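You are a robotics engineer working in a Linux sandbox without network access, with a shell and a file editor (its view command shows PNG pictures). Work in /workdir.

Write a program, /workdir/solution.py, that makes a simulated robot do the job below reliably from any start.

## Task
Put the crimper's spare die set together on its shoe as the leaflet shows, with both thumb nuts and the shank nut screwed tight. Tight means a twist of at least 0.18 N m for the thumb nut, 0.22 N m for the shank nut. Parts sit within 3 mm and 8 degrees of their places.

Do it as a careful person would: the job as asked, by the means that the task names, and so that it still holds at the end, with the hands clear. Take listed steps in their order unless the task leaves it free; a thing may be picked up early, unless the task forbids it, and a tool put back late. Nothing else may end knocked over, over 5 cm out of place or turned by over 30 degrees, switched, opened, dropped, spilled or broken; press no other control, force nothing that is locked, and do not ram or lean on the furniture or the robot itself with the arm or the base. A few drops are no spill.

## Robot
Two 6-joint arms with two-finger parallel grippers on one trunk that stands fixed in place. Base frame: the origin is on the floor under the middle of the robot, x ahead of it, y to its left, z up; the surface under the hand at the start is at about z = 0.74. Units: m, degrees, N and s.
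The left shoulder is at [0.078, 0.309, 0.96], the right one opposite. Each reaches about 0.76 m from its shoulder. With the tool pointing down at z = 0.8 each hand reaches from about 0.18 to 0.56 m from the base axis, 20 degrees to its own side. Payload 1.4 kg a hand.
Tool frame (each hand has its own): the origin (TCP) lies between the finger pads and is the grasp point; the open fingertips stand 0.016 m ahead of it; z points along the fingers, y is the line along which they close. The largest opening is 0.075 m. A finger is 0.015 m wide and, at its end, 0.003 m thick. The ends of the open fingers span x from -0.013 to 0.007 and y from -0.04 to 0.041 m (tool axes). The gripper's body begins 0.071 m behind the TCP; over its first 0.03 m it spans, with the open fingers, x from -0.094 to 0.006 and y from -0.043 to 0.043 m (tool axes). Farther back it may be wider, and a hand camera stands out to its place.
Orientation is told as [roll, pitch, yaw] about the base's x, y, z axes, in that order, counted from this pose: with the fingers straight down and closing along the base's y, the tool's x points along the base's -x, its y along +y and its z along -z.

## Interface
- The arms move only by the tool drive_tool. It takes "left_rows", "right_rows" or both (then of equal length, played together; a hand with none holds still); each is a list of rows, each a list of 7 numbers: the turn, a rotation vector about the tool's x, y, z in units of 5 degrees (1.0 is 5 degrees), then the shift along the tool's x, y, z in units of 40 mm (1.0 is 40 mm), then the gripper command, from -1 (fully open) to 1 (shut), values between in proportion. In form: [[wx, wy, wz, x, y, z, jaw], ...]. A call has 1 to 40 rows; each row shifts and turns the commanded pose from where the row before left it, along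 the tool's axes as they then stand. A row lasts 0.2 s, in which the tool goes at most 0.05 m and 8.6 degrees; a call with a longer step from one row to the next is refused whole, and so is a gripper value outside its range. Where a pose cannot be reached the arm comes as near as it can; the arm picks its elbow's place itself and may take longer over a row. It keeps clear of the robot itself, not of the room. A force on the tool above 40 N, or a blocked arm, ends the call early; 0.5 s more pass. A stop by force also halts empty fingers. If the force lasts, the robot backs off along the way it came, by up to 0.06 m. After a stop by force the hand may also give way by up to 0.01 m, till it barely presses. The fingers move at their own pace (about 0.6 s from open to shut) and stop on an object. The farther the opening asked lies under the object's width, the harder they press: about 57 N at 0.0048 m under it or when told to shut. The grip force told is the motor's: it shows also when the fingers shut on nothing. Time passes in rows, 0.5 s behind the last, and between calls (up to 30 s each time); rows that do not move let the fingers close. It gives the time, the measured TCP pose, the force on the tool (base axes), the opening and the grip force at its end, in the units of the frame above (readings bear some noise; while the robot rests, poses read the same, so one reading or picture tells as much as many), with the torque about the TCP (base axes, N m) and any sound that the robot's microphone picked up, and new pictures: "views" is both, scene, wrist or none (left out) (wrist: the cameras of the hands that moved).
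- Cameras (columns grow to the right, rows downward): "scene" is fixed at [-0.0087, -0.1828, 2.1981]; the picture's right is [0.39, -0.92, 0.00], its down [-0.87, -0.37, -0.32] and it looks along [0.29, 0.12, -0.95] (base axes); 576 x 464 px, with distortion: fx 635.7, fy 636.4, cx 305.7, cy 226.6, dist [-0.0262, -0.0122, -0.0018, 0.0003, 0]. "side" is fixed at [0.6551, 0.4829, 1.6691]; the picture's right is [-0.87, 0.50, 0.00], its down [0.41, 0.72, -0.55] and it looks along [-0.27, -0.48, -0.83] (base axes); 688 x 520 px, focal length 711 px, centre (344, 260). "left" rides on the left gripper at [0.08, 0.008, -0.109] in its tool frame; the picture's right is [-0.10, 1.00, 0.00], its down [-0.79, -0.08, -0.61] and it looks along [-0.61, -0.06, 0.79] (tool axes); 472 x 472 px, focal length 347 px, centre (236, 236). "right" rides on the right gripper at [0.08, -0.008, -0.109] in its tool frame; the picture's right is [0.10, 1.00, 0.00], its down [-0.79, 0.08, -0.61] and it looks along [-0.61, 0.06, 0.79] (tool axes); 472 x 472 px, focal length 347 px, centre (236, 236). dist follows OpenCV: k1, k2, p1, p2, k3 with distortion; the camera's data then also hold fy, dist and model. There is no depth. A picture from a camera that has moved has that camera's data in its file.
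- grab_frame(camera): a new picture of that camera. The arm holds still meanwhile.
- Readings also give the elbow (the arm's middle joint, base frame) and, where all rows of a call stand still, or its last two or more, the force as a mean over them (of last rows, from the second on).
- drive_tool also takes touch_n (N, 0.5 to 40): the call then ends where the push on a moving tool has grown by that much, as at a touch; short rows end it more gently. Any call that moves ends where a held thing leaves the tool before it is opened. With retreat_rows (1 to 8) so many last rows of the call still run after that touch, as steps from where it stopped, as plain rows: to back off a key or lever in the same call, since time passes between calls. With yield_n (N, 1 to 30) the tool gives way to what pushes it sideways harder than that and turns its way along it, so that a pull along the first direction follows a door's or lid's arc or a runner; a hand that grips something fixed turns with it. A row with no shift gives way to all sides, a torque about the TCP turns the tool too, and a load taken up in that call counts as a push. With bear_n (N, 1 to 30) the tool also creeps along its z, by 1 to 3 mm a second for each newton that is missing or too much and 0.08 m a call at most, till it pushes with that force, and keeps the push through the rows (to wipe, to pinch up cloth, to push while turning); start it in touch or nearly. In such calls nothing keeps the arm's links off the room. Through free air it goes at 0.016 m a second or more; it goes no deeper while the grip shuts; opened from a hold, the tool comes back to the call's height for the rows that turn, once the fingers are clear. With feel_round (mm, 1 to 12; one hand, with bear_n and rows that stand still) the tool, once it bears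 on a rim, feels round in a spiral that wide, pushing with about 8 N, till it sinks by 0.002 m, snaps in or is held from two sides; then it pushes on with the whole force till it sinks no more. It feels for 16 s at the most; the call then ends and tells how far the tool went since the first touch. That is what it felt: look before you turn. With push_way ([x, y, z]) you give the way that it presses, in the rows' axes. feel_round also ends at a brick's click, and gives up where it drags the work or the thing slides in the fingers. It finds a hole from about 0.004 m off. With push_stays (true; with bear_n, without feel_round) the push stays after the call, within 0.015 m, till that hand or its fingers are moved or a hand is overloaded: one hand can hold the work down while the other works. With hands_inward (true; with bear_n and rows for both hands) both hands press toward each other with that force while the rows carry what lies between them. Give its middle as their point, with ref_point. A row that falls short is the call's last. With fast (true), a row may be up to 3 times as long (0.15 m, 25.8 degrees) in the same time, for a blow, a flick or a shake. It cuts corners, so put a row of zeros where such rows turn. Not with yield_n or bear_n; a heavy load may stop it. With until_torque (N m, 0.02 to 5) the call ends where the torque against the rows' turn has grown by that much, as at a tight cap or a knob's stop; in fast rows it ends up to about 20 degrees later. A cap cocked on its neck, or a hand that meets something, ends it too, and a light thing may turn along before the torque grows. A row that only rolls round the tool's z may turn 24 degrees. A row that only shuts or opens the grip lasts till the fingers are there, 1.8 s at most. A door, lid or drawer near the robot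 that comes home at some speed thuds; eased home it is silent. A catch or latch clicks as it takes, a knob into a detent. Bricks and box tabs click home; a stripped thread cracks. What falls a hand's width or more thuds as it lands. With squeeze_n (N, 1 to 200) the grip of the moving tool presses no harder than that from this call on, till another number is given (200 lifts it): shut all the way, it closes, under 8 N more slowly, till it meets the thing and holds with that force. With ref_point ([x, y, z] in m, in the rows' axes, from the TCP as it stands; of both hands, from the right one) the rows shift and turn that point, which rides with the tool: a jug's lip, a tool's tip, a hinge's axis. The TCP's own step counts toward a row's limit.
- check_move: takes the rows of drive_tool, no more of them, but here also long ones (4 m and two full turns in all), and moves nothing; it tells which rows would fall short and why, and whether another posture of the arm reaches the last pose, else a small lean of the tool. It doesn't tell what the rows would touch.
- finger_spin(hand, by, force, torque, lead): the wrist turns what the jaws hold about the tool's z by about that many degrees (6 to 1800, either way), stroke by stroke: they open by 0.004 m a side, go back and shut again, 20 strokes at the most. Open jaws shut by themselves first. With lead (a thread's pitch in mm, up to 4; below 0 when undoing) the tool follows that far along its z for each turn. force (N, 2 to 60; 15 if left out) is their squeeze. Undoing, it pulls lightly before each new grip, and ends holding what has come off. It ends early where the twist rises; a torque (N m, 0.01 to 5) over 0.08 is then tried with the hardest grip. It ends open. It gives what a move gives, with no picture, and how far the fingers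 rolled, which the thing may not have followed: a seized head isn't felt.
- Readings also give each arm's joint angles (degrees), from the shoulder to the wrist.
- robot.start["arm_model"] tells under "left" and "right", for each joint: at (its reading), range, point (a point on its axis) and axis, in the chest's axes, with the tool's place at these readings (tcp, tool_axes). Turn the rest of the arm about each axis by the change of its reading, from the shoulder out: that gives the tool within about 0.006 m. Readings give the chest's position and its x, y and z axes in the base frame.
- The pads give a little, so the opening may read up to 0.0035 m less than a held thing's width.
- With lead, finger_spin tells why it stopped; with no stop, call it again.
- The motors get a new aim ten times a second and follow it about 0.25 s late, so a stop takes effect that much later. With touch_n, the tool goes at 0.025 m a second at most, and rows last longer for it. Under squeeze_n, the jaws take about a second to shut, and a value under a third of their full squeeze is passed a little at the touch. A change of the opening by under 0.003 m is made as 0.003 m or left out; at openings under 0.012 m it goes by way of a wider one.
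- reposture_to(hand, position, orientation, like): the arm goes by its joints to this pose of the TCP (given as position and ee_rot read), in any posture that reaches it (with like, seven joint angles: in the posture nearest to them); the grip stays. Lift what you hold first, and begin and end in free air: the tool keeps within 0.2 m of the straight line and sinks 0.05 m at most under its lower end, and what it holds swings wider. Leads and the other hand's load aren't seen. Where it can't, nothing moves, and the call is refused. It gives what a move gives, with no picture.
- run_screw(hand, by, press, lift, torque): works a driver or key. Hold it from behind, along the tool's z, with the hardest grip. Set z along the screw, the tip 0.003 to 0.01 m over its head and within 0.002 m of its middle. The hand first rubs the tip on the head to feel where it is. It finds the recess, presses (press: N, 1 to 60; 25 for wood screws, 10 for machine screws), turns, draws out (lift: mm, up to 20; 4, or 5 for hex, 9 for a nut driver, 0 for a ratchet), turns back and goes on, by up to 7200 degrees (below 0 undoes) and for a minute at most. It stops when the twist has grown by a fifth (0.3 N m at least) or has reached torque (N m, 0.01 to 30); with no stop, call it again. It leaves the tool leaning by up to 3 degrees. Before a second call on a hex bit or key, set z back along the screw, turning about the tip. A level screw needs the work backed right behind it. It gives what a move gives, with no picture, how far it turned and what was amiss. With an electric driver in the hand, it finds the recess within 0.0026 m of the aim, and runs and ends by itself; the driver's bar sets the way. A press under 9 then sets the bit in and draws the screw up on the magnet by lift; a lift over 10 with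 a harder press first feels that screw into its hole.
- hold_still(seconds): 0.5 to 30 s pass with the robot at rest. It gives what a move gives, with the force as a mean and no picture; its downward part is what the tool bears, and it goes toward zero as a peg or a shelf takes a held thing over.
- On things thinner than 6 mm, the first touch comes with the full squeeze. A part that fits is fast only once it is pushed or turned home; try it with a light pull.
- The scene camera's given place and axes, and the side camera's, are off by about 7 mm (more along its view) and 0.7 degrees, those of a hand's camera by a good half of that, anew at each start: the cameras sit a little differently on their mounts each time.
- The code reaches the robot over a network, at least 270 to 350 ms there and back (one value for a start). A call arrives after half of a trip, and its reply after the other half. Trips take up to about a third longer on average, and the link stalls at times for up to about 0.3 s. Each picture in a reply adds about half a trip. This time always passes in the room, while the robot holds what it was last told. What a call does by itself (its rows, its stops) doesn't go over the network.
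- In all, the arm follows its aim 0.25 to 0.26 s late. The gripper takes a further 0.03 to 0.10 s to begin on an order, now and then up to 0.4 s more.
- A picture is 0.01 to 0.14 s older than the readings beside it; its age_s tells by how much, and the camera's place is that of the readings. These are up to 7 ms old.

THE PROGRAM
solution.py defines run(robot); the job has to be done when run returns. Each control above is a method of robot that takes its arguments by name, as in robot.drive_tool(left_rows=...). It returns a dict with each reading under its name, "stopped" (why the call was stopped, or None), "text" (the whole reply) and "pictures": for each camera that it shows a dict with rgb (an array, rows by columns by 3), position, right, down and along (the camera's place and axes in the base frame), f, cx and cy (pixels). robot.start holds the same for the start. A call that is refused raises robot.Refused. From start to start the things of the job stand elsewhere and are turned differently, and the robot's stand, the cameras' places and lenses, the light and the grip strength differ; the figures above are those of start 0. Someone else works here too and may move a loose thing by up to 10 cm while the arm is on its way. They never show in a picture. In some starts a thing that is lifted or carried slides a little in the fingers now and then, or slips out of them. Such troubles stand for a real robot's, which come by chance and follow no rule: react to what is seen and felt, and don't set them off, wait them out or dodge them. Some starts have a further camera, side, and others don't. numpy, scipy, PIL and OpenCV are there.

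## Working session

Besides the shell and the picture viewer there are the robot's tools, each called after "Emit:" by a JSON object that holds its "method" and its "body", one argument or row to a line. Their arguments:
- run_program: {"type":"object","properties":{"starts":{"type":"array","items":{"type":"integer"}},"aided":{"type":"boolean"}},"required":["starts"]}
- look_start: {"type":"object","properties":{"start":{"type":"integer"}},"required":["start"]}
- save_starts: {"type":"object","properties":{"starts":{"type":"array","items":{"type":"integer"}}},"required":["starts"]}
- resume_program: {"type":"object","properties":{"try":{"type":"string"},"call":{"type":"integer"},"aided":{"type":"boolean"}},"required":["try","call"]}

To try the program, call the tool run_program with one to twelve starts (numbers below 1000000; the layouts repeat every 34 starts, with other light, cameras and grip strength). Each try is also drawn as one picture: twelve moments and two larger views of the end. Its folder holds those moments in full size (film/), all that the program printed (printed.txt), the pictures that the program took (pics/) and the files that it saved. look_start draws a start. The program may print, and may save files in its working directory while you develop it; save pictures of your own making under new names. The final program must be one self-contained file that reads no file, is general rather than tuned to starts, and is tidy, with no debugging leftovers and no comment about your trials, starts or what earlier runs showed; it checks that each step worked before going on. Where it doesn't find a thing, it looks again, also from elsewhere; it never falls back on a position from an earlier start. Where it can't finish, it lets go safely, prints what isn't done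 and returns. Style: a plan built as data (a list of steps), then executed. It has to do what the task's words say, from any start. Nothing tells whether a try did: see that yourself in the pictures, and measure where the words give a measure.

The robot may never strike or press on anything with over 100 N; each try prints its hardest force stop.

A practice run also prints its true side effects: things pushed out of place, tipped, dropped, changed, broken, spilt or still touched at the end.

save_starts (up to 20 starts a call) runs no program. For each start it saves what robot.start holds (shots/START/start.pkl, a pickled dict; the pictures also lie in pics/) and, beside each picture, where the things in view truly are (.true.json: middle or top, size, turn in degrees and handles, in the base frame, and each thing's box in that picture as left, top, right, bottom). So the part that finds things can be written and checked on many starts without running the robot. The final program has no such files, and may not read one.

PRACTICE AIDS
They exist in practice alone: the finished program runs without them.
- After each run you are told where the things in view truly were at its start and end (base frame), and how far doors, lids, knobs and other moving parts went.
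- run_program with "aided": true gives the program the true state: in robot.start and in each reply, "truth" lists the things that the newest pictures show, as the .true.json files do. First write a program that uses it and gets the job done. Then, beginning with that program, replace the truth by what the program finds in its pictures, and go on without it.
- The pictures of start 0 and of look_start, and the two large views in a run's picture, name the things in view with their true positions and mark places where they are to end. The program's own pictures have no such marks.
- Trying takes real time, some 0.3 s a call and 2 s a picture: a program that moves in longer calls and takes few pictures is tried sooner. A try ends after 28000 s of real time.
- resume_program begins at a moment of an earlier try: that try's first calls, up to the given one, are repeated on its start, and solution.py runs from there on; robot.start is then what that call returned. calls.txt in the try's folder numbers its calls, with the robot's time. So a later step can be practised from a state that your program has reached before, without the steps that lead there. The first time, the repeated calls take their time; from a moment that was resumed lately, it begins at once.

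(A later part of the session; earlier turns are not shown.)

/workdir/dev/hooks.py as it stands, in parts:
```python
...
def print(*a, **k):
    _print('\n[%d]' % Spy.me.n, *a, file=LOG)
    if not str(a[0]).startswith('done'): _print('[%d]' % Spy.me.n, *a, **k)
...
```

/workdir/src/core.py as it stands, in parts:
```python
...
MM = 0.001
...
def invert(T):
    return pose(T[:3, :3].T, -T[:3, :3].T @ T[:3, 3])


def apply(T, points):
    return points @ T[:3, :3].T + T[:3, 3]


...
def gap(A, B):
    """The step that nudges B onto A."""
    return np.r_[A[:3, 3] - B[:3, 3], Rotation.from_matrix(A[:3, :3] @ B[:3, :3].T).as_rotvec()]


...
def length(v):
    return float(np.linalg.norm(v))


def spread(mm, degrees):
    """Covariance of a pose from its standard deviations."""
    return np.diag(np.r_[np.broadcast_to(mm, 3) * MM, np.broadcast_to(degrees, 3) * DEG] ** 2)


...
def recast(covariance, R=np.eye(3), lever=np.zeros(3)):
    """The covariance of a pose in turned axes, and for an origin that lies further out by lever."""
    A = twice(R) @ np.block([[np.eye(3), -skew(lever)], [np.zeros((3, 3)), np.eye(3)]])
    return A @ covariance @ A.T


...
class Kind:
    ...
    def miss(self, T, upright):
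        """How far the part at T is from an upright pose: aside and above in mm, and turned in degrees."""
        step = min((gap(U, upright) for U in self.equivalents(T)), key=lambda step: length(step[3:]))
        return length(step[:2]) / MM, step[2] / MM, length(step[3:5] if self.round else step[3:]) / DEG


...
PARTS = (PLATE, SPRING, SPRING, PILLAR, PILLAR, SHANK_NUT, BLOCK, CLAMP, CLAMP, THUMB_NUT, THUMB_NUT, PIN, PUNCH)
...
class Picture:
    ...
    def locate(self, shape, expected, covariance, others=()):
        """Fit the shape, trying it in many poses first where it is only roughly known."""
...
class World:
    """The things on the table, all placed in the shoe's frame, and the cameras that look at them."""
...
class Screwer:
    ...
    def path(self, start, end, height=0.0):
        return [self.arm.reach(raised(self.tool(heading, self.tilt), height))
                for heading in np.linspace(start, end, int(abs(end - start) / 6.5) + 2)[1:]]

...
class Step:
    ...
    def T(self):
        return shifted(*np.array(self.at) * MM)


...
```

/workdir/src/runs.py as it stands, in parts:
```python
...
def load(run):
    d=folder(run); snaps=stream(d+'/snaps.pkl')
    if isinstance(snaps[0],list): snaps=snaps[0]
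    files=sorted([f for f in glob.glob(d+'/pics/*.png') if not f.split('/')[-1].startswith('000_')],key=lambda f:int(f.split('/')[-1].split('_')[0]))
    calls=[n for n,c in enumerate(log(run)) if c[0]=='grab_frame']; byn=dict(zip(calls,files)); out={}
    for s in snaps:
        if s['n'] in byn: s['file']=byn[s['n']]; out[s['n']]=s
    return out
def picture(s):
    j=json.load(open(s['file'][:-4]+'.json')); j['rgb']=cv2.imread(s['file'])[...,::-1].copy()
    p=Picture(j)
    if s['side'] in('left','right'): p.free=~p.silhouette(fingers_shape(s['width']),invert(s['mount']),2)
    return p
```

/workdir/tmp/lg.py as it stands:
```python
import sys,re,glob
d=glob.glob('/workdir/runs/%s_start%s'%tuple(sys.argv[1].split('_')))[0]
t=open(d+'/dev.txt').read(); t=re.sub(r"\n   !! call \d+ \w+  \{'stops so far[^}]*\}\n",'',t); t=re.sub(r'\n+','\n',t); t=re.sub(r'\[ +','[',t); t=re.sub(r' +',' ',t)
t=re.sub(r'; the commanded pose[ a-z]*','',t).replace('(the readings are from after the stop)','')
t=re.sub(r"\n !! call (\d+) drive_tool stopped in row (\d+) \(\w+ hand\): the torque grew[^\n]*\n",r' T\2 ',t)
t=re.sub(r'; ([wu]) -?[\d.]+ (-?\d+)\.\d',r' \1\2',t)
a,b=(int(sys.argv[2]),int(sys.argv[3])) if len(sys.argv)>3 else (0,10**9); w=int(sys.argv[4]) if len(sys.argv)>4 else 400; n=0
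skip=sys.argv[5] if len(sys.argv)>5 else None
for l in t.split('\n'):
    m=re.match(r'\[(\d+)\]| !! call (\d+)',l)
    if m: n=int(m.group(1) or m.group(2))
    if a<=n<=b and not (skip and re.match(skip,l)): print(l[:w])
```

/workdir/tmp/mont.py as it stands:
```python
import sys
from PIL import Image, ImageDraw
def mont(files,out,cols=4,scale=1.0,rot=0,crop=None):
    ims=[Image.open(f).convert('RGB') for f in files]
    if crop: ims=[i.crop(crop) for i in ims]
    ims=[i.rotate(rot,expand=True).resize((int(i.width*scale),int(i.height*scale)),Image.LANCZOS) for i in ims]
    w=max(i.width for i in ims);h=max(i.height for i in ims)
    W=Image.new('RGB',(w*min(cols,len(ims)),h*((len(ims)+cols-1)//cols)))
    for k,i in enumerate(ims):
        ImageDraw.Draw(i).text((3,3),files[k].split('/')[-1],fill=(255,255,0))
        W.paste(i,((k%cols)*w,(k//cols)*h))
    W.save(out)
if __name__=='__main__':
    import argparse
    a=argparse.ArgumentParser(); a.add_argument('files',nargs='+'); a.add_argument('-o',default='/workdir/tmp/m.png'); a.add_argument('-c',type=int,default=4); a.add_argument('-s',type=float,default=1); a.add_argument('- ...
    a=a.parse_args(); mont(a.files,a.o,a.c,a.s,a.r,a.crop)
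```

Emit:
{"method": "run_program", "body": {
  "starts": [3,30,26,17,9,8]
}}

```text
start 3: the program ran to its end; ended at 415 s after 198 calls; force stops 0; side effects: ds clamp1 is still touched; picture: runs/032_start3/film.png
truly, at the start (base frame, m): die block middle [0.347, -0.258, 0.751], turned 4.0 degrees; die clamp middle [0.536, -0.144, 0.753], turned -137.0 degrees; guide pillar middle [0.589, 0.287, 0.794], turned -86.0 degrees; die spring middle [0.469, 0.368, 0.762], turned -127.0 degrees; die clamp middle [0.456, -0.209, 0.753], turned 66.0 degrees; guide pillar middle [0.595, 0.198, 0.794], turned -86.0 degrees; die spring middle [0.338, 0.262, 0.762], turned 93.0 degrees; strip stop pin middle [0.396, 0.159, 0.753], turned -113.0 degrees; punch plate middle [0.617, -0.239, 0.764], turned -90.0 degrees; curling punch middle [0.439, 0.086, 0.763], turned 91.0 degrees; thumb nut middle [0.74, -0.257, 0.747], turned 115.0 degrees; thumb nut middle [0.36, -0.041, 0.747], turned -10.0 degrees; shank nut middle [0.397, -0.356, 0.757], turned -40.0 degrees; pin holder middle [0.552, 0.24, 0.754], turned -86.0 degrees; die parts board middle [0.482, -0.245, 0.744], turned -84.0 degrees; plate rest middle [0.617, -0.239, 0.747], turned -90.0 degrees
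truly, at the end (base frame, m): die block middle [0.537, 0.02, 0.769], turned -90.0 degrees; die clamp middle [0.537, 0.051, 0.769], turned -90.0 degrees; guide pillar middle [0.589, 0.287, 0.794], turned -86.0 degrees; die spring middle [0.469, 0.368, 0.762], turned -127.0 degrees; die clamp middle [0.54, -0.02, 0.793], turned 89.0 degrees; guide pillar middle [0.595, 0.198, 0.794], turned -86.0 degrees; die spring middle [0.338, 0.262, 0.762], turned 93.0 degrees; strip stop pin middle [0.396, 0.159, 0.753], turned -113.0 degrees; punch plate middle [0.617, -0.239, 0.764], turned -90.0 degrees; curling punch middle [0.439, 0.086, 0.763], turned 91.0 degrees; thumb nut middle [0.74, -0.257, 0.747], turned 115.0 degrees; thumb nut middle [0.36, -0.041, 0.747], turned -10.0 degrees; shank nut middle [0.397, -0.356, 0.757], turned -40.0 degrees; plate rest middle [0.617, -0.239, 0.747], turned -90.0 degrees; die parts board middle [0.482, -0.245, 0.744], turned -84.0 degrees; leaflet middle [0.784, -0.006, 0.873], turned -90.0 degrees
[186] clamp on the right stud: the clamp does not go in
[187] clamp on the right stud: no place to put the clamp down
[188] clamp on the right stud: no place to put the clamp down
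[189] clamp on the right stud: no place to put the clamp down
[190] clamp on the right stud: no place to put the clamp down
[191] clamp on the right stud: no place to put the clamp down
[192] clamp on the right stud: no place to put the clamp down
[193] clamp on the right stud: no place to put the clamp down
[194] clamp on the right stud: no place to put the clamp down
[195] clamp on the right stud: no place to put the clamp down
[196] clamp on the right stud: no place to put the clamp down
[197] clamp on the right stud: no place to put the clamp down
[197] Stopped, because no place to put the clamp down.  Not done: clamp on the right stud; thumb nut tight on the left stud; thumb nut tight on the right stud; stop pin in the front hole; pillar in the left hole; pillar in the right hole; spring over the left pillar; spring over the right pillar; punch plate on the pillars; punch through the boss; shank nut tight on the boss.
[198] The hands could not be put away, because no place to put the clamp down.
cpu 108

start 30: the program ran to its end; ended at 2178 s after 946 calls; force stops 0; side effects: none; picture: runs/032_start30/film.png
truly, at the start (base frame, m): die block middle [0.427, 0.012, 0.751], turned -163.0 degrees; die clamp middle [0.726, -0.226, 0.745], turned 14.0 degrees; guide pillar middle [0.437, 0.29, 0.794], turned -86.0 degrees; die spring middle [0.52, 0.173, 0.762], turned -73.0 degrees; die clamp middle [0.481, -0.358, 0.752], turned 84.0 degrees; guide pillar middle [0.443, 0.2, 0.794], turned -86.0 degrees; die spring middle [0.487, 0.377, 0.762], turned -28.0 degrees; strip stop pin middle [0.631, 0.365, 0.753], turned 26.0 degrees; punch plate middle [0.605, -0.22, 0.764], turned 88.0 degrees; curling punch middle [0.335, 0.036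, 0.763], turned -53.0 degrees; thumb nut middle [0.348, -0.239, 0.747], turned -145.0 degrees; thumb nut middle [0.516, -0.204, 0.755], turned 88.0 degrees; shank nut middle [0.547, -0.124, 0.756], turned -57.0 degrees; die parts board middle [0.471, -0.249, 0.744], turned -93.0 degrees; pin holder middle [0.4, 0.243, 0.754], turned -86.0 degrees; plate rest middle [0.623, -0.264, 0.747], turned -84.0 degrees
truly, at the end (base frame, m): die block middle [0.537, 0.021, 0.769], turned -90.0 degrees; die clamp middle [0.536, 0.051, 0.769], turned 90.0 degrees; guide pillar middle [0.537, -0.056, 0.79], turned -169.0 degrees; die spring middle [0.537, 0.096, 0.786], turned -107.0 degrees; die clamp middle [0.537, -0.011, 0.769], turned -90.0 degrees; guide pillar middle [0.538, 0.096, 0.79], turned -101.0 degrees; die spring middle [0.536, -0.056, 0.786], turned -58.0 degrees; strip stop pin middle [0.5, 0.02, 0.764], turned 22.0 degrees; punch plate middle [0.537, 0.02, 0.819], turned 89.0 degrees; curling punch middle [0.537, 0.02, 0.815], turned -67.0 degrees; thumb nut middle [0.537, -0.011, 0.781], turned -170.0 degrees; thumb nut middle [0.537, 0.051, 0.781], turned 125.0 degrees; shank nut middle [0.537, 0.02, 0.843], turned -131.0 degrees
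[56] making room: the shank nut has slipped
[558] thumb nut tight on the right stud: the fingers have come off the thumb nut
[918] shank nut tight on the boss: the fingers have come off the shank nut
cpu 249

start 26: the program ran to its end; ended at 1924 s after 834 calls; force stops 0; side effects: none; picture: runs/032_start26/film.png
truly, at the start (base frame, m): die block middle [0.404, 0.042, 0.751], turned 94.0 degrees; die clamp middle [0.596, 0.271, 0.745], turned 135.0 degrees; guide pillar middle [0.464, 0.409, 0.794], turned -63.0 degrees; die spring middle [0.403, 0.495, 0.762], turned 57.0 degrees; die clamp middle [0.706, -0.191, 0.745], turned 54.0 degrees; guide pillar middle [0.505, 0.328, 0.794], turned -63.0 degrees; die spring middle [0.646, 0.124, 0.762], turned 104.0 degrees; strip stop pin middle [0.573, 0.49, 0.753], turned -120.0 degrees; punch plate middle [0.565, -0.008, 0.757], turned -153.0 degrees; curling punch middle [0.417, 0.146, 0.763], turned 62.0 degrees; thumb nut middle [0.361, -0.167, 0.747], turned 131.0 degrees; thumb nut middle [0.356, -0.265, 0.747], turned -42.0 degrees; shank nut middle [0.596, 0.121, 0.757], turned 91.0 degrees; pin holder middle [0.449, 0.351, 0.754], turned -63.0 degrees; die parts board middle [0.497, -0.129, 0.744], turned -84.0 degrees; plate rest middle [0.617, -0.145, 0.747], turned -90.0 degrees
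truly, at the end (base frame, m): die block middle [0.537, 0.121, 0.769], turned 90.0 degrees; die clamp middle [0.536, 0.151, 0.769], turned 90.0 degrees; guide pillar middle [0.536, 0.044, 0.79], turned -102.0 degrees; die spring middle [0.536, 0.044, 0.786], turned 12.0 degrees; die clamp middle [0.536, 0.089, 0.769], turned 89.0 degrees; guide pillar middle [0.538, 0.196, 0.79], turned -79.0 degrees; die spring middle [0.538, 0.197, 0.786], turned 70.0 degrees; strip stop pin middle [0.5, 0.121, 0.764], turned -136.0 degrees; punch plate middle [0.537, 0.121, 0.819], turned -91.0 degrees; curling punch middle [0.537, 0.121, 0.815], turned 73.0 degrees; thumb nut middle [0.537, 0.151, 0.781], turned 97.0 degrees; thumb nut middle [0.537, 0.089, 0.781], turned -71.0 degrees; shank nut middle [0.537, 0.121, 0.843], turned -148.0 degrees
[139] clamp on the right stud: no way to take the clamp to its place
[153] clamp on the right stud: the right arm does not reach
[158] clamp on the right stud: no way to take the clamp to its place
cpu 291

start 17: the program ran to its end; ended at 1923 s after 834 calls; force stops 0; side effects: none; picture: runs/032_start17/film.png
truly, at the start (base frame, m): die block middle [0.457, -0.112, 0.756], turned 59.0 degrees; die clamp middle [0.269, -0.245, 0.753], turned -164.0 degrees; guide pillar middle [0.346, 0.287, 0.794], turned -88.0 degrees; die spring middle [0.515, 0.149, 0.762], turned -80.0 degrees; die clamp middle [0.668, -0.3, 0.745], turned -12.0 degrees; guide pillar middle [0.349, 0.198, 0.794], turned -88.0 degrees; die spring middle [0.452, 0.337, 0.762], turned 61.0 degrees; strip stop pin middle [0.241, 0.089, 0.753], turned 7.0 degrees; punch plate middle [0.52, -0.36, 0.75], turned -178.0 degrees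; curling punch middle [0.409, 0.408, 0.763], turned 34.0 degrees; thumb nut middle [0.274, -0.07, 0.747], turned -164.0 degrees; thumb nut middle [0.429, -0.427, 0.747], turned 9.0 degrees; shank nut middle [0.327, 0.025, 0.757], turned 5.0 degrees; pin holder middle [0.308, 0.241, 0.754], turned -88.0 degrees; die parts board middle [0.329, -0.233, 0.744], turned -81.0 degrees; plate rest middle [0.517, -0.245, 0.747], turned -90.0 degrees
truly, at the end (base frame, m): die block middle [0.437, 0.02, 0.769], turned 90.0 degrees; die clamp middle [0.437, 0.052, 0.769], turned -90.0 degrees; guide pillar middle [0.436, -0.056, 0.79], turned 125.0 degrees; die spring middle [0.438, 0.096, 0.786], turned -103.0 degrees; die clamp middle [0.437, -0.012, 0.769], turned 91.0 degrees; guide pillar middle [0.438, 0.096, 0.79], turned -101.0 degrees; die spring middle [0.436, -0.056, 0.786], turned 17.0 degrees; strip stop pin middle [0.4, 0.02, 0.764], turned -48.0 degrees; punch plate middle [0.437, 0.021, 0.819], turned -92.0 degrees; curling punch middle [0.437, 0.021, 0.815], turned -28.0 degrees; thumb nut middle [0.437, 0.051, 0.781], turned 160.0 degrees; thumb nut middle [0.437, -0.011, 0.781], turned 109.0 degrees; shank nut middle [0.437, 0.021, 0.843], turned -177.0 degrees; pin holder middle [0.308, 0.241, 0.754], turned -88.0 degrees
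[553] spring over the left pillar: the left arm stopped: stopped in row 5 (left hand): the held thing left the tool; the commanded pose is now the measured one
cpu 231

start 9: the program ran to its end; ended at 1885 s after 846 calls; force stops 0; side effects: none; picture: runs/032_start9/film.png
truly, at the start (base frame, m): die block middle [0.318, -0.113, 0.751], turned 106.0 degrees; die clamp middle [0.303, -0.376, 0.745], turned -120.0 degrees; guide pillar middle [0.532, 0.278, 0.794], turned -59.0 degrees; die spring middle [0.421, 0.006, 0.762], turned -23.0 degrees; die clamp middle [0.412, -0.183, 0.745], turned -162.0 degrees; guide pillar middle [0.578, 0.2, 0.794], turned -59.0 degrees; die spring middle [0.354, -0.015, 0.762], turned 38.0 degrees; strip stop pin middle [0.317, 0.232, 0.753], turned -139.0 degrees; punch plate middle [0.598, -0.429, 0.758], turned 35.0 degrees; curling punch middle [0.472, 0.095, 0.763], turned -149.0 degrees; thumb nut middle [0.575, -0.08, 0.747], turned 59.0 degrees; thumb nut middle [0.299, -0.481, 0.747], turned 20.0 degrees; shank nut middle [0.445, -0.496, 0.757], turned 7.0 degrees; die parts board middle [0.422, -0.345, 0.744], turned -90.0 degrees; plate rest middle [0.561, -0.366, 0.747], turned -86.0 degrees; pin holder middle [0.521, 0.219, 0.754], turned -59.0 degrees
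truly, at the end (base frame, m): die block middle [0.487, -0.08, 0.769], turned 90.0 degrees; die clamp middle [0.486, -0.111, 0.769], turned 89.0 degrees; guide pillar middle [0.487, -0.156, 0.79], turned -101.0 degrees; die spring middle [0.488, -0.004, 0.786], turned 18.0 degrees; die clamp middle [0.487, -0.049, 0.769], turned -90.0 degrees; guide pillar middle [0.487, -0.004, 0.79], turned -79.0 degrees; die spring middle [0.488, -0.156, 0.786], turned 55.0 degrees; strip stop pin middle [0.45, -0.08, 0.764], turned 177.0 degrees; punch plate middle [0.488, -0.08, 0.819], turned 89.0 degrees; curling punch middle [0.487, -0.081, 0.815], turned -178.0 degrees; thumb nut middle [0.487, -0.049, 0.781], turned 96.0 degrees; thumb nut middle [0.487, -0.111, 0.781], turned 159.0 degrees; shank nut middle [0.488, -0.08, 0.843], turned 117.0 degrees; die parts board middle [0.422, -0.345, 0.744], turned -90.0 degrees
cpu 239

start 8: the program ran to its end; ended at 2198 s after 956 calls; force stops 0; side effects: none; picture: runs/032_start8/film.png
truly, at the start (base frame, m): die block middle [0.284, -0.272, 0.757], turned 111.0 degrees; die clamp middle [0.28, -0.152, 0.745], turned -160.0 degrees; guide pillar middle [0.536, 0.275, 0.794], turned -87.0 degrees; die spring middle [0.514, 0.04, 0.762], turned 20.0 degrees; die clamp middle [0.398, -0.497, 0.745], turned 40.0 degrees; guide pillar middle [0.541, 0.185, 0.794], turned -87.0 degrees; die spring middle [0.34, -0.004, 0.762], turned 127.0 degrees; strip stop pin middle [0.502, -0.005, 0.747], turned -76.0 degrees; punch plate middle [0.518, -0.185, 0.757], turned -102.0 degrees; curling punch middle [0.43, 0.175, 0.763], turned -173.0 degrees; thumb nut middle [0.567, -0.447, 0.747], turned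 8.0 degrees; thumb nut middle [0.278, -0.425, 0.747], turned 117.0 degrees; shank nut middle [0.35, -0.113, 0.757], turned -100.0 degrees; die parts board middle [0.372, -0.345, 0.744], turned -90.0 degrees; pin holder middle [0.499, 0.227, 0.754], turned -87.0 degrees; plate rest middle [0.535, -0.322, 0.747], turned -89.0 degrees
truly, at the end (base frame, m): die block middle [0.437, -0.08, 0.769], turned 90.0 degrees; die clamp middle [0.437, -0.049, 0.769], turned -89.0 degrees; guide pillar middle [0.437, -0.156, 0.79], turned -123.0 degrees; die spring middle [0.437, -0.004, 0.786], turned -11.0 degrees; die clamp middle [0.437, -0.111, 0.769], turned 90.0 degrees; guide pillar middle [0.437, -0.004, 0.79], turned -124.0 degrees; die spring middle [0.436, -0.156, 0.786], turned 119.0 degrees; strip stop pin middle [0.4, -0.08, 0.764], turned 75.0 degrees; punch plate middle [0.437, -0.08, 0.819], turned -91.0 degrees; curling punch middle [0.437, -0.08, 0.815], turned 128.0 degrees; thumb nut middle [0.437, -0.111, 0.781], turned 86.0 degrees; thumb nut middle [0.437, -0.049, 0.781], turned -156.0 degrees; shank nut middle [0.437, -0.08, 0.843], turned 128.0 degrees; die parts board middle [0.372, -0.345, 0.744], turned -90.0 degrees
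[83] die block in its pocket: the right arm stopped: stopped in row 5 (right hand): the held thing left the tool; the commanded pose is now the measured one
[196] thumb nut tight on the left stud: the right arm stopped: stopped in row 5 (right hand): the held thing left the tool; the commanded pose is now the measured one
[837] shank nut tight on the boss: the left arm stopped: out of reach
[846] shank nut tight on the boss: the left arm stopped: out of reach
cpu 384
```

```bash
cd /workdir && python tmp/lg.py 032_3 60 200 700; ls runs/032_start3 | tr '\n' ' '
```

```text
[74] done: die block in its pocket
sits 193.7 -17.9 46.5; 
[77] t=194 PICK clamp right direct tilt 51 cost 2.7 opening 46.0; 
[89] place direct cost 4.4 drop 8 width 27.2 slid [-0.6 -0.1 0.3 0.1 0.4 -0.2]; over [0.8 -0.5 21.3 0.5 -0.2 -0.1]; in 0 14.8; in 0 5.7; sits 0.4 -0.2 0.9; 
[102] done: clamp on the left stud
sits 214.0 -16.4 24.1; 
[105] t=253 PICK clamp right direct tilt 40 cost 2.5 opening 46.0; 
[120] place direct cost 3.5 drop 0 width 27.2 slid [1.4 0.1 -0.7 0.3 1.1 0.6]; over [0.5 3.6 22.8 -8.2 1.1 2.3]; in 0 20.3; in 0 19.9; in 2 19.4; in 3.5 19.4; over [0.8 0.2 21. -0.3 -0.2 -0.4]; in 0 20.4; in 2 20.2; in 3.5 20.0; over [0. -0. 24.2 -0.1 -0.2 -0.4]; in 0 20.5; in 0 20.3; in 2 19.8; in 3.5 19.9; over [-0.1 -0.8 21.6 0.1 -0.2 -0. ]; in 0 20.2; in 2 20.3; in 3.5 20.7; over [0.5 0.3 23.1 0.5 -0.1 -0.1]; in 0 21.0; in 0 20.6; in 2 20.5; in 3.5 20.5; 
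[186] clamp on the right stud: the clamp does not go in
[187] clamp on the right stud: no place to put the clamp down
[188] clamp on the right stud: no place to put the clamp down
[189] clamp on the right stud: no place to put the clamp down
[190] clamp on the right stud: no place to put the clamp down
[191] clamp on the right stud: no place to put the clamp down
[192] clamp on the right stud: no place to put the clamp down
[193] clamp on the right stud: no place to put the clamp down
[194] clamp on the right stud: no place to put the clamp down
[195] clamp on the right stud: no place to put the clamp down
[196] clamp on the right stud: no place to put the clamp down
[197] clamp on the right stud: no place to put the clamp down
[197] Stopped, because no place to put the clamp down. Not done: clamp on the right stud; thumb nut tight on the left stud; thumb nut tight on the right stud; stop pin in the front hole; pillar in the left hole; pillar in the right hole; spring over the left pillar; spring over the right pillar; punch plate on the pillars; punch through the boss; shank nut tight on the boss.
[198] The hands could not be put away, because no place to put the clamp down.

calls.txt dev.txt film film.png log.pkl ov_0005.jpg ov_0007.jpg ov_0009.jpg ov_0012.jpg ov_0014.jpg ov_0018.jpg ov_0020.jpg ov_0022.jpg ov_0024.jpg ov_0026.jpg ov_0028.jpg ov_0030.jpg ov_0032.jpg ov_0035.jpg ov_0037.jpg ov_0039.jpg ov_0041.jpg ov_0043.jpg ov_0046.jpg ov_0048.jpg ov_0050.jpg ov_0053.jpg ov_0058.jpg ov_0060.jpg ov_0062.jpg ov_0065.jpg ov_0074.jpg ov_0077.jpg ov_0079.jpg ov_0081.jpg ov_0084.jpg ov_0089.jpg ov_0091.jpg ov_0093.jpg ov_0096.jpg ov_0102.jpg ov_0105.jpg ov_0107.jpg ov_0109.jpg ov_0112.jpg ov_0120.jpg ov_0122.jpg ov_0124.jpg ov_0127.jpg ov_0139.jpg ov_0142.jpg ov_0152.jpg ov_0155.jpg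 ov_0164.jpg ov_0167.jpg ov_0175.jpg ov_0178.jpg pics printed.txt snaps.pkl solution.py 
```

```bash
cd /workdir && python tmp/mont.py runs/032_start3/ov_0112.jpg runs/032_start3/ov_0120.jpg runs/032_start3/ov_0127.jpg runs/032_start3/ov_0142.jpg runs/032_start3/ov_0155.jpg runs/032_start3/ov_0178.jpg -c 3 -s 0.65 -o tmp/m.png
```

```text
(no output)
```

View /workdir/tmp/m.png

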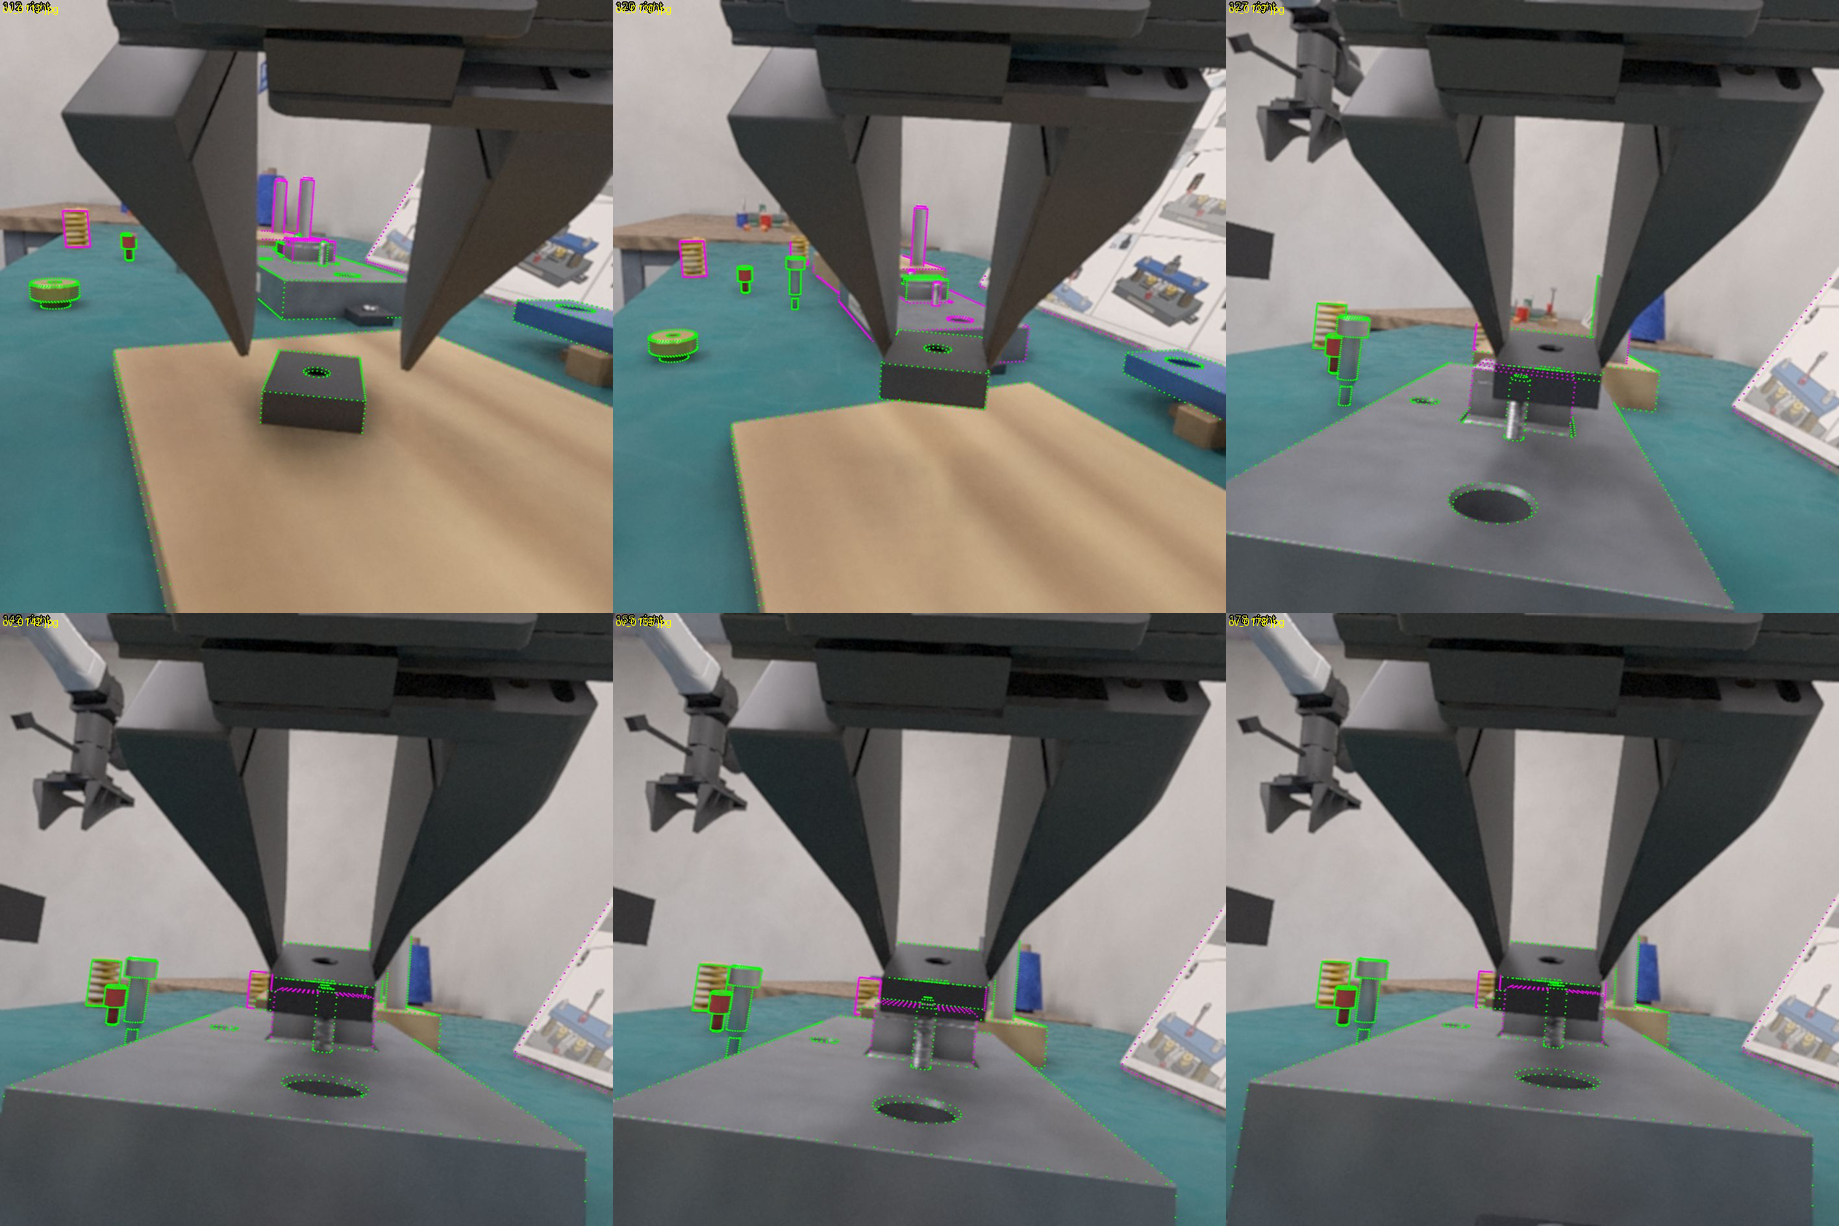

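```bash
cd /workdir && cat parts/30_pictures.py; cat src/runs.py
```

```text
# ------------------------------------------------------------------ pictures

def halve(image):
    even = image[:image.shape[0] // 2 * 2, :image.shape[1] // 2 * 2].astype(np.float32)
    return cv2.resize(even, None, fx=0.5, fy=0.5, interpolation=cv2.INTER_AREA)


@dataclass
class Match:
    """A shape fitted to a picture: its pose before the camera and what the edges tell about it."""
    T: np.ndarray
    information: np.ndarray = field(default_factory=lambda: np.zeros((6, 6)))
    pull: np.ndarray = field(default_factory=lambda: np.zeros(6))
    support: float = 0.0
    count: int = 0


class Picture:
    """One picture.  All poses here are in its camera's frame."""

    EDGE_NOISE, EDGE_BIAS = 0.7, 0.3
    TINTS = (("mat", (-0.7, 0.05)), ("grey", (-0.05, 0.06)), ("blue", (-0.45, 0.55)), ("blue", (-0.8, 0.38)),
             ("red", (0.9, 0.0)), ("wood", (0.2, -0.26)), ("yellow", (0.1, -0.62)), ("yellow", (0.3, -1.2)))

    def __init__(self, shot):
        self.rgb = shot["rgb"]
        self.image = cv2.GaussianBlur(self.rgb.astype(np.float32), (0, 0), 0.6)
        self.focal = np.array([shot["f"], shot.get("fy", shot["f"])])
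        self.centre = np.array([shot["cx"], shot["cy"]]) - 0.5
        self.distortion = np.array(shot.get("dist", np.zeros(5)), float)
        self.free = np.ones(self.rgb.shape[:2], bool)

    @cached_property
    def halved(self):
        (f, fy), (cx, cy) = self.focal / 2, (self.centre + 0.5) / 2
        picture = Picture(dict(rgb=halve(self.rgb), f=f, fy=fy, cx=cx, cy=cy, dist=self.distortion))
        picture.free = halve(self.free) > 0.9
        return picture

    @cached_property
    def tint(self):
        """How much redder and bluer than green each pixel is, whatever its brightness."""
        level = np.log(cv2.GaussianBlur(self.rgb.astype(np.float32), (0, 0), 0.8) + 6)
        return level[..., ::2] - level[..., 1:2]

    @cached_property
    def colours(self):
        """A mask for each colour."""
        nearest = np.linalg.norm(self.tint[:, :, None] - np.array([tint for _, tint in self.TINTS]), axis=3).argmin(axis=2)
        names = np.array([name for name, _ in self.TINTS])
        return {name: (names == name)[nearest] for name in set(names)}

    def _distorted(self, flat):
        k1, k2, p1, p2, k3 = self.distortion
        x, y = flat[..., 0], flat[..., 1]
        r = np.minimum(x * x + y * y, 1)
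        gain = 1 + r * (k1 + r * (k2 + r * k3))
        return np.stack([x * gain + 2 * p1 * x * y + p2 * (r + 2 * x * x),
                         y * gain + 2 * p2 * x * y + p1 * (r + 2 * y * y)], axis=-1)

    def project(self, points):
        flat = points[..., :2] / np.maximum(points[..., 2:], 0.005)
        return (self._distorted(flat) if self.distortion.any() else flat) * self.focal + self.centre

    def ray(self, pixel):
        flat = (np.asarray(pixel) - self.centre) / self.focal
        return np.r_[2 * flat - self._distorted(flat), 1]

    def shows(self, pixels, border=3):
        rows, columns = self.free.shape
        u, v = np.round(pixels).astype(int).T
        inside = (u >= border) & (u < columns - border) & (v >= border) & (v < rows - border)
        return inside & self.free[np.clip(v, 0, rows - 1), np.clip(u, 0, columns - 1)]

    def silhouette(self, shape, T, grown=0):
        mask = np.zeros(self.free.shape, np.uint8)
        for solid in shape.solids:
            corners = apply(T, solid.corners)
            if corners[:, 2].max() > 0.02:
                pixels = np.clip(self.project(corners), -4000, 4000)
                cv2.fillConvexPoly(mask, cv2.convexHull(np.round(pixels * 4).astype(np.int32)), 1, shift=2)
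        if grown:
            disc = cv2.getStructuringElement(cv2.MORPH_ELLIPSE, (2 * abs(grown) + 1,) * 2)
            mask = cv2.dilate(mask, disc) if grown > 0 else cv2.erode(mask, disc)
        return mask > 0

    def _traced(self, outline, T):
        """Places, pixels and pixel normals of an outline's points, and which of them can be used."""
        points = apply(T, outline[:, :3])
        pixels = self.project(points)
        along = self.project(points + outline[:, 3:6] @ T[:3, :3].T * 1e-4) - pixels
        size = np.linalg.norm(along, axis=1) + 1e-12
        usable = self.shows(pixels) & (points[:, 2] > 0.02) & (size * points[:, 2] > 0.25e-4 * self.focal[0])
        return points, pixels, np.c_[-along[:, 1], along[:, 0]] / size[:, None], usable

    def visible(self, shape, T, others=()):
        outline = shape.outline(invert(T)[:3, 3])
        outline = outline[self._traced(outline, T)[3]]
        for other, U in others:
            back = invert(U)
            outline = outline[~other.hides(back[:3, 3], apply(back @ T, outline[:, :3]), -0.3 * MM)]
        return outline

    def drawn(self, shape, T):
        """The pixels along a shape's edges."""
        outline, mask = self.visible(shape, T), np.zeros(self.free.shape, np.uint8)
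        ends = outline[:, None, :3] + outline[:, None, 3:6] * [[-0.5], [0.5]] * shape.spacing * MM
        cv2.polylines(mask, list(np.round(self.project(apply(T, ends))).astype(np.int32)), False, 1, 3)
        return mask > 0

    def framed(self, shape, T):
        """The share of a shape's outline that is neither outside the picture nor behind the fingers."""
        points = apply(T, shape.outline(invert(T)[:3, 3])[:, :3])
        return np.mean(self.shows(self.project(points)) & (points[:, 2] > 0.02)) if len(points) else 0.0

    def _nearest_edges(self, pixels, normals, blur):
        """Distance along each normal to the likeliest edge, and how clear and how parallel that edge is."""
        offsets = np.arange(-int(2 * blur + 2), int(2 * blur + 2) + 0.1, 0.5)
        lines = pixels[:, None] + offsets[:, None] * normals[:, None]
        along = 1.2 * np.c_[normals[:, 1], -normals[:, 0]][:, None]
        left, middle, right = (cv2.remap(self.image, (lines + k * along).astype(np.float32), None, cv2.INTER_CUBIC,
                                         borderMode=cv2.BORDER_REPLICATE) for k in (-1, 0, 1))
        profile = (left + middle + right) / 3
        slope = np.linalg.norm(profile[:, 2:] - profile[:, :-2], axis=2)
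        before, here, after = slope[:, :-2], slope[:, 1:-1], slope[:, 2:]
        worth = ((here >= before) & (here > after)) * here / (here + 12) * np.exp(-0.5 * (offsets[2:-2] / blur) ** 2)
        best = np.arange(len(pixels)), worth.argmax(axis=1)
        a, b, c = before[best], here[best], after[best]
        fraction = np.clip(0.25 * (a - c) / np.minimum(a - 2 * b + c, -1e-6), -0.25, 0.25)
        grain = 6 + 0.15 * profile[:, 2:-2][best].mean(axis=1)
        askew = 0.5 * ((left - right)[:, 2:-2][best] ** 2).sum(axis=1)
        return offsets[2:-2][best[1]] + fraction, (worth[best] > 0) * b * b / (b * b + grain + askew)

    def fit(self, shape, expected, covariance, others=(), start=None, blurs=(3, 2, 2, 1.2, 1, 1)):
        """Pull the shape onto the picture's edges, held back by what was expected."""
        T = expected if start is None else start
        stiffness = np.linalg.inv(covariance + spread(0.01, 0.01))
        for turn, blur in enumerate(blurs):
            if turn % 3 == 0:
                outline = self.visible(shape, T, others)
                if len(outline) < 10:
                    return Match(T)
                members = outline[:, 6, None] == np.unique(outline[:, 6])
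            points, pixels, normals, usable = self._traced(outline, T)
            offsets, trust = self._nearest_edges(pixels, normals, blur)
            scaled = normals * self.focal
            push = np.c_[scaled, -(scaled * points[:, :2]).sum(axis=1) / points[:, 2]] / points[:, 2:]
            J = np.c_[push, np.cross(points - T[:3, 3], push), offsets]
            back, step = stiffness @ gap(expected, T), np.zeros(6)
            for _ in range(3):
                misses = offsets - J[:, :6] @ step
                weights = trust * usable / (1 + (misses / (0.6 * blur)) ** 2) ** 2 / self.EDGE_NOISE ** 2
                weighted = J * weights[:, None]
                shared = members.T @ weighted
                normal = J.T @ weighted - shared.T @ (shared / (weights @ members + self.EDGE_BIAS ** -2)[:, None])
                step = np.linalg.solve(normal[:6, :6] + stiffness, normal[:6, 6] + back)
            T = nudge(T, step)
        support = np.mean(trust * np.exp(-0.5 * ((offsets - J[:, :6] @ step) / 0.7) ** 2)) / shape.clarity
        return Match(T, normal[:6, :6], normal[:6, 6] - normal[:6, :6] @ step, support, len(outline))

    @cached_property
    def edge_maps(self):
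        """For eight directions, how clearly each pixel lies on an edge across that direction."""
        gx, gy = (cv2.Sobel(self.image, -1, *order) / 8 for order in ((1, 0), (0, 1)))
        xx, xy, yy = (gx * gx).sum(axis=2), (gx * gy).sum(axis=2), (gy * gy).sum(axis=2)
        power = xx + yy + 1e-6
        strength = np.sqrt(power) / (np.sqrt(power) + 6) * self.free
        maps = []
        for angle in np.arange(8) * np.pi / 8:
            c, s = np.cos(angle), np.sin(angle)
            share = (c * c * xx + 2 * c * s * xy + s * s * yy) / power
            maps.append(cv2.GaussianBlur((strength * (share ** 4 - 0.25)).astype(np.float32), (0, 0), 1.3))
        return maps

    def slide(self, shape, T, reach, others=(), reward=None):
        """Slide the shape over the picture by up to reach pixels; gives the best agreement and its pose.

        Its edges count, and if reward is given, also what that map holds for the pixels it covers.
        """
        outline = self.visible(shape, T, others)
        if len(outline) < 10:
            return 0.0, T
        points, pixels, normals, _ = self._traced(outline, T)
        directions = np.round(np.arctan2(normals[:, 1], normals[:, 0]) * 8 / np.pi) % 8
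        marks = list(dict.fromkeys(map(tuple, np.c_[np.round(pixels) - reach, directions].astype(int).tolist())))
        some, size = marks[::1 + len(marks) // 120], 2 * reach + 1
        total = np.zeros((size, size), np.float32)
        for u, v, direction in some:
            patch = self.edge_maps[direction][max(v, 0):v + size, max(u, 0):u + size]
            total[max(-v, 0):, max(-u, 0):][:patch.shape[0], :patch.shape[1]] += patch
        total *= len(marks) ** 0.5 / len(some)
        cover = self.silhouette(shape, T).astype(np.uint8) if reward is not None else None
        if cover is not None and cover.any():
            u, v, width, height = cv2.boundingRect(cover)
            total += cv2.matchTemplate(np.pad(reward, reach)[v:v + height + 2 * reach, u:u + width + 2 * reach],
                                       cover[v:v + height, u:u + width].astype(np.float32), cv2.TM_CCORR)
        moved = np.array(np.unravel_index(total.argmax(), total.shape))[::-1] - reach
        old = points.mean(axis=0)
        new = old + np.r_[moved / self.focal * old[2], 0]
        return total.max(), pose(rotation(np.cross(old, new) / length(old) / length(new))) @ T

    def locate(self, shape, expected, covariance, others=()):
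        """Fit the shape, trying it in many poses first where it is only roughly known."""
        distance = max(expected[2, 3], 0.08)
        reach = 3 * np.sqrt(np.linalg.eigvalsh(covariance[:2, :2])[-1]) * self.focal[0] / distance
        size = np.abs(shape.samples[:, :3]).max() * self.focal[0] / distance
        warp = size * (np.sqrt(np.trace(covariance[3:, 3:])) + np.sqrt(covariance[2, 2]) / distance)
        starts = [expected]
        if reach > 4 or warp > 3:
            steps = CHANCE.multivariate_normal(np.zeros(6), covariance, int(min(40, 2 * warp)))
            steps[:, :2] = steps[:, 2:3] * expected[:2, 3] / distance
            tried = [self.slide(shape, nudge(expected, step), int(min(reach + 2, 100)), others)
                     for step in [np.zeros(6), *steps]]
            starts += [T for _, T in sorted(tried, key=lambda entry: -entry[0])[:3]]
        matches = [self.fit(shape, expected, covariance, others, start) for start in starts]
        return max(matches, key=lambda match: match.support * match.count ** 0.5)
import glob, json, pickle, sys, cv2, numpy as np
sys.path.insert(0,'/workdir/src')
from core import *
def folder(run): return glob.glob('/workdir/runs/%s*'%run)[0] if '_' not in run else '/workdir/runs/%s_start%s'%tuple(run.split('_'))
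def stream(path):
    f=open(path,'rb'); out=[]
    while True:
        try: out.append(pickle.load(f))
        except EOFError: return out
def log(run): return stream(folder(run)+'/log.pkl')
def load(run):
    d=folder(run); snaps=stream(d+'/snaps.pkl')
    if isinstance(snaps[0],list): snaps=snaps[0]
    files=sorted([f for f in glob.glob(d+'/pics/*.png') if not f.split('/')[-1].startswith('000_')],key=lambda f:int(f.split('/')[-1].split('_')[0]))
    calls=[n for n,c in enumerate(log(run)) if c[0]=='grab_frame']; byn=dict(zip(calls,files)); out={}
    for s in snaps:
        if s['n'] in byn: s['file']=byn[s['n']]; out[s['n']]=s
    return out
def picture(s):
    j=json.load(open(s['file'][:-4]+'.json')); j['rgb']=cv2.imread(s['file'])[...,::-1].copy()
    p=Picture(j)
    if s['side'] in('left','right'): p.free=~p.silhouette(fingers_shape(s['width']),invert(s['mount']),2)
    return p
```

```bash
cd /workdir && python tmp/mont.py runs/032_start3/ov_0122.jpg runs/032_start3/ov_0124.jpg runs/032_start3/ov_0127.jpg -c 3 -s 0.65 -o tmp/m.png
```

```text
(no output)
```

View /workdir/tmp/m.png

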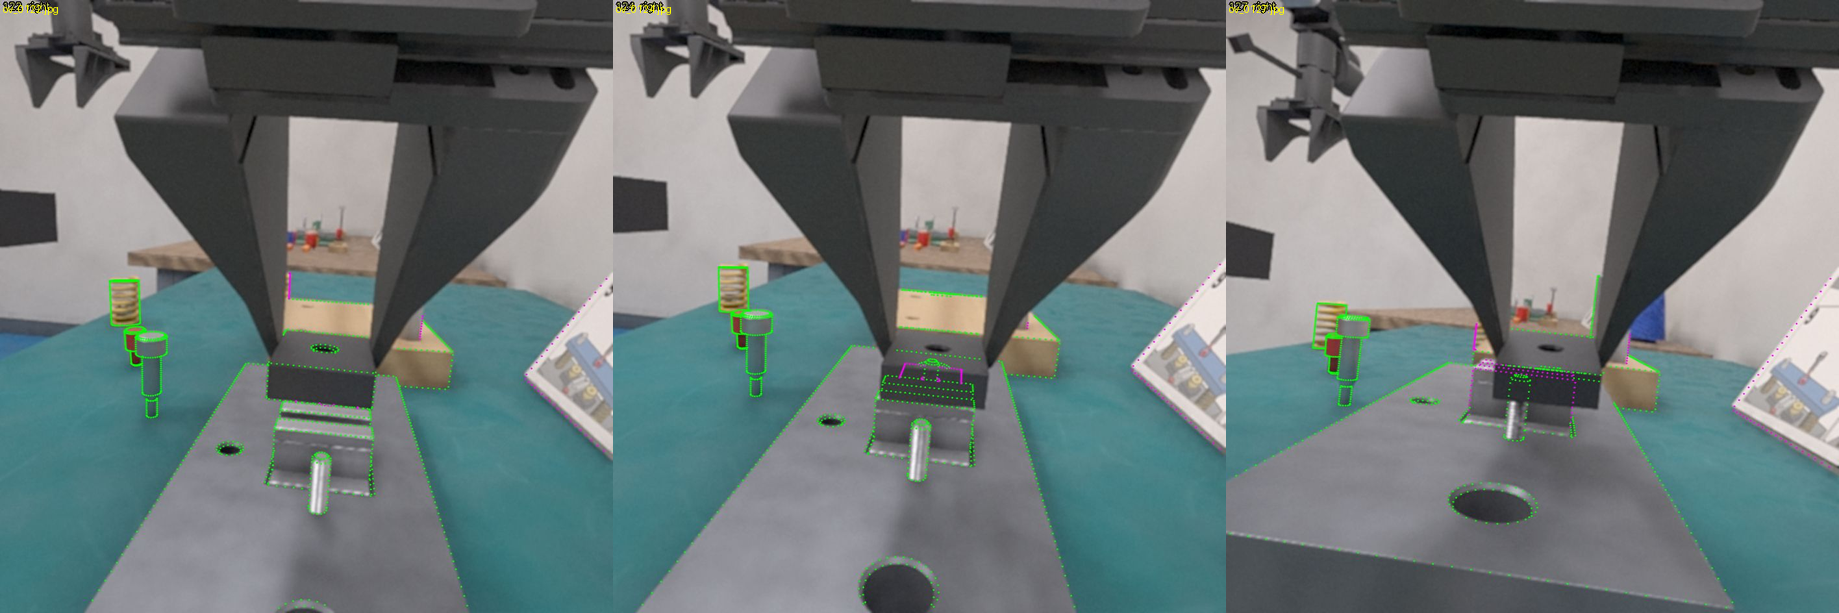

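```bash
cd /workdir && cat > tmp/h1.py <<'EOF'
import sys; sys.path.insert(0,'/workdir/src')
from runs import *
import pickle
np.set_printoptions(linewidth=220, suppress=True, precision=1)
kinds={k.name:k for k in PARTS}
rows=[]
for run in sys.argv[1:]:
    snaps=load(run); prev=None
    for n,s in sorted(snaps.items()):
        held=[i for i,h in enumerate(s['held']) if h] if 'held' in s else []
        if not held or s['side']=='scene': prev=None; continue
        i=held[0]; kind=kinds[s['things'][i][0]]; T=invert(s['camera'])@s['things'][i][2]
        if prev is not None and prev[0]==i:
            E=prev[1]; pic=picture(s); inTool=s['mount']@E
            while kind.shape.roughness*MM*pic.focal[0]>1.4*max(length(apply(E,kind.middle)),.1): pic=pic.halved
            out=[]
            for slide in World.SLIDES:
                slack=recast(slide,lever=inTool[:3,3]-Z*.01)
                doubt=spread(.2,.3)+recast(slack,E[:3,:3]@inTool[:3,:3].T)
                m=pic.locate(kind.shape,E,doubt)
                g=gap(m.T,E); miss=kind.miss(s['camera']@m.T,s['camera']@E) if False else None
                out.append((m.support,m.count,length(apply(m.T,kind.middle)-apply(E,kind.middle))/MM,np.degrees(np.arccos(np.clip(m.T[:3,2]@E[:3,2],-1,1)))))
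            rows.append((run,n,kind.name,out))
        prev=(i,T)
pickle.dump(rows,open('tmp/h1.pkl','wb'))
for run,n,name,out in rows:
    if out[0][0]<=.72 and max(o[0] for o in out[1:])>out[0][0]+.05 or out[0][0]<.5: print(run,n,name,' | '.join('%.2f %d %.1fmm %.0fd'%o for o in out))
import collections
d=collections.defaultdict(list)
for run,n,name,out in rows: d[name].append(out[0][0])
for k,v in d.items(): print(k,len(v),np.percentile(v,[0,10,50,90])*100)
EOF
python tmp/h1.py 032_3 032_30 032_26 032_17 032_9 032_8
```

```text
032_3 60 die block 0.52 215 0.2mm 0d | 0.59 214 1.1mm 1d | 0.59 214 1.1mm 1d
032_3 124 clamp 0.65 108 0.3mm 1d | 0.69 108 0.3mm 2d | 0.89 69 15.1mm 14d
032_3 127 clamp 0.21 69 0.4mm 1d | 0.64 69 2.6mm 5d | 0.86 73 14.3mm 10d
032_30 55 shank nut 0.49 206 0.1mm 0d | 0.49 206 0.3mm 0d | 0.49 206 0.4mm 1d
032_30 56 shank nut 0.48 206 0.1mm 0d | 0.49 206 0.4mm 1d | 0.49 206 0.5mm 1d
032_30 90 die block 0.66 191 0.1mm 0d | 0.71 189 0.3mm 1d | 0.71 188 0.3mm 1d
032_26 66 shank nut 0.67 154 0.1mm 0d | 0.71 161 0.2mm 1d | 0.73 169 0.3mm 1d
032_26 122 clamp 0.22 108 0.2mm 0d | 0.77 119 3.5mm 1d | 0.77 119 3.6mm 1d
032_26 600 spring 0.64 119 0.1mm 0d | 0.69 121 2.1mm 6d | 0.69 121 2.1mm 7d
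032_26 602 spring 0.64 120 0.1mm 0d | 0.69 120 2.2mm 6d | 0.69 120 2.2mm 7d
032_26 636 spring 0.59 120 0.0mm 0d | 0.69 120 2.4mm 4d | 0.70 120 3.2mm 4d
032_26 742 shank nut 0.48 238 0.8mm 1d | 0.63 239 1.0mm 3d | 0.64 241 1.0mm 3d
032_17 144 clamp 0.66 106 0.1mm 0d | 0.70 106 0.7mm 1d | 0.88 73 5.8mm 21d
032_17 613 spring 0.65 120 0.0mm 0d | 0.65 121 0.8mm 4d | 0.70 113 4.2mm 10d
032_9 128 clamp 0.69 102 0.2mm 0d | 0.75 102 0.4mm 4d | 0.74 110 0.5mm 5d
032_8 220 thumb nut 0.60 106 0.6mm 1d | 0.67 107 0.6mm 3d | 0.67 108 0.7mm 3d
032_8 554 stop pin 0.66 74 0.1mm 0d | 0.79 69 1.4mm 6d | 0.76 76 1.0mm 5d
die block 21 [52.3 63.4 69.3 74.4]
clamp 47 [20.9 66.2 79.9 86. ]
shank nut 29 [48.  50.7 70.8 76.6]
punch plate 18 [67.9 68.8 72.9 77.5]
thumb nut 30 [60.4 65.3 70.4 75.8]
stop pin 21 [60.  63.8 71.  77.1]
pillar 30 [66.5 74.2 78.7 86. ]
spring 30 [54.1 59.6 65.  70.4]
punch 17 [67.2 69.1 74.5 89.3]
```

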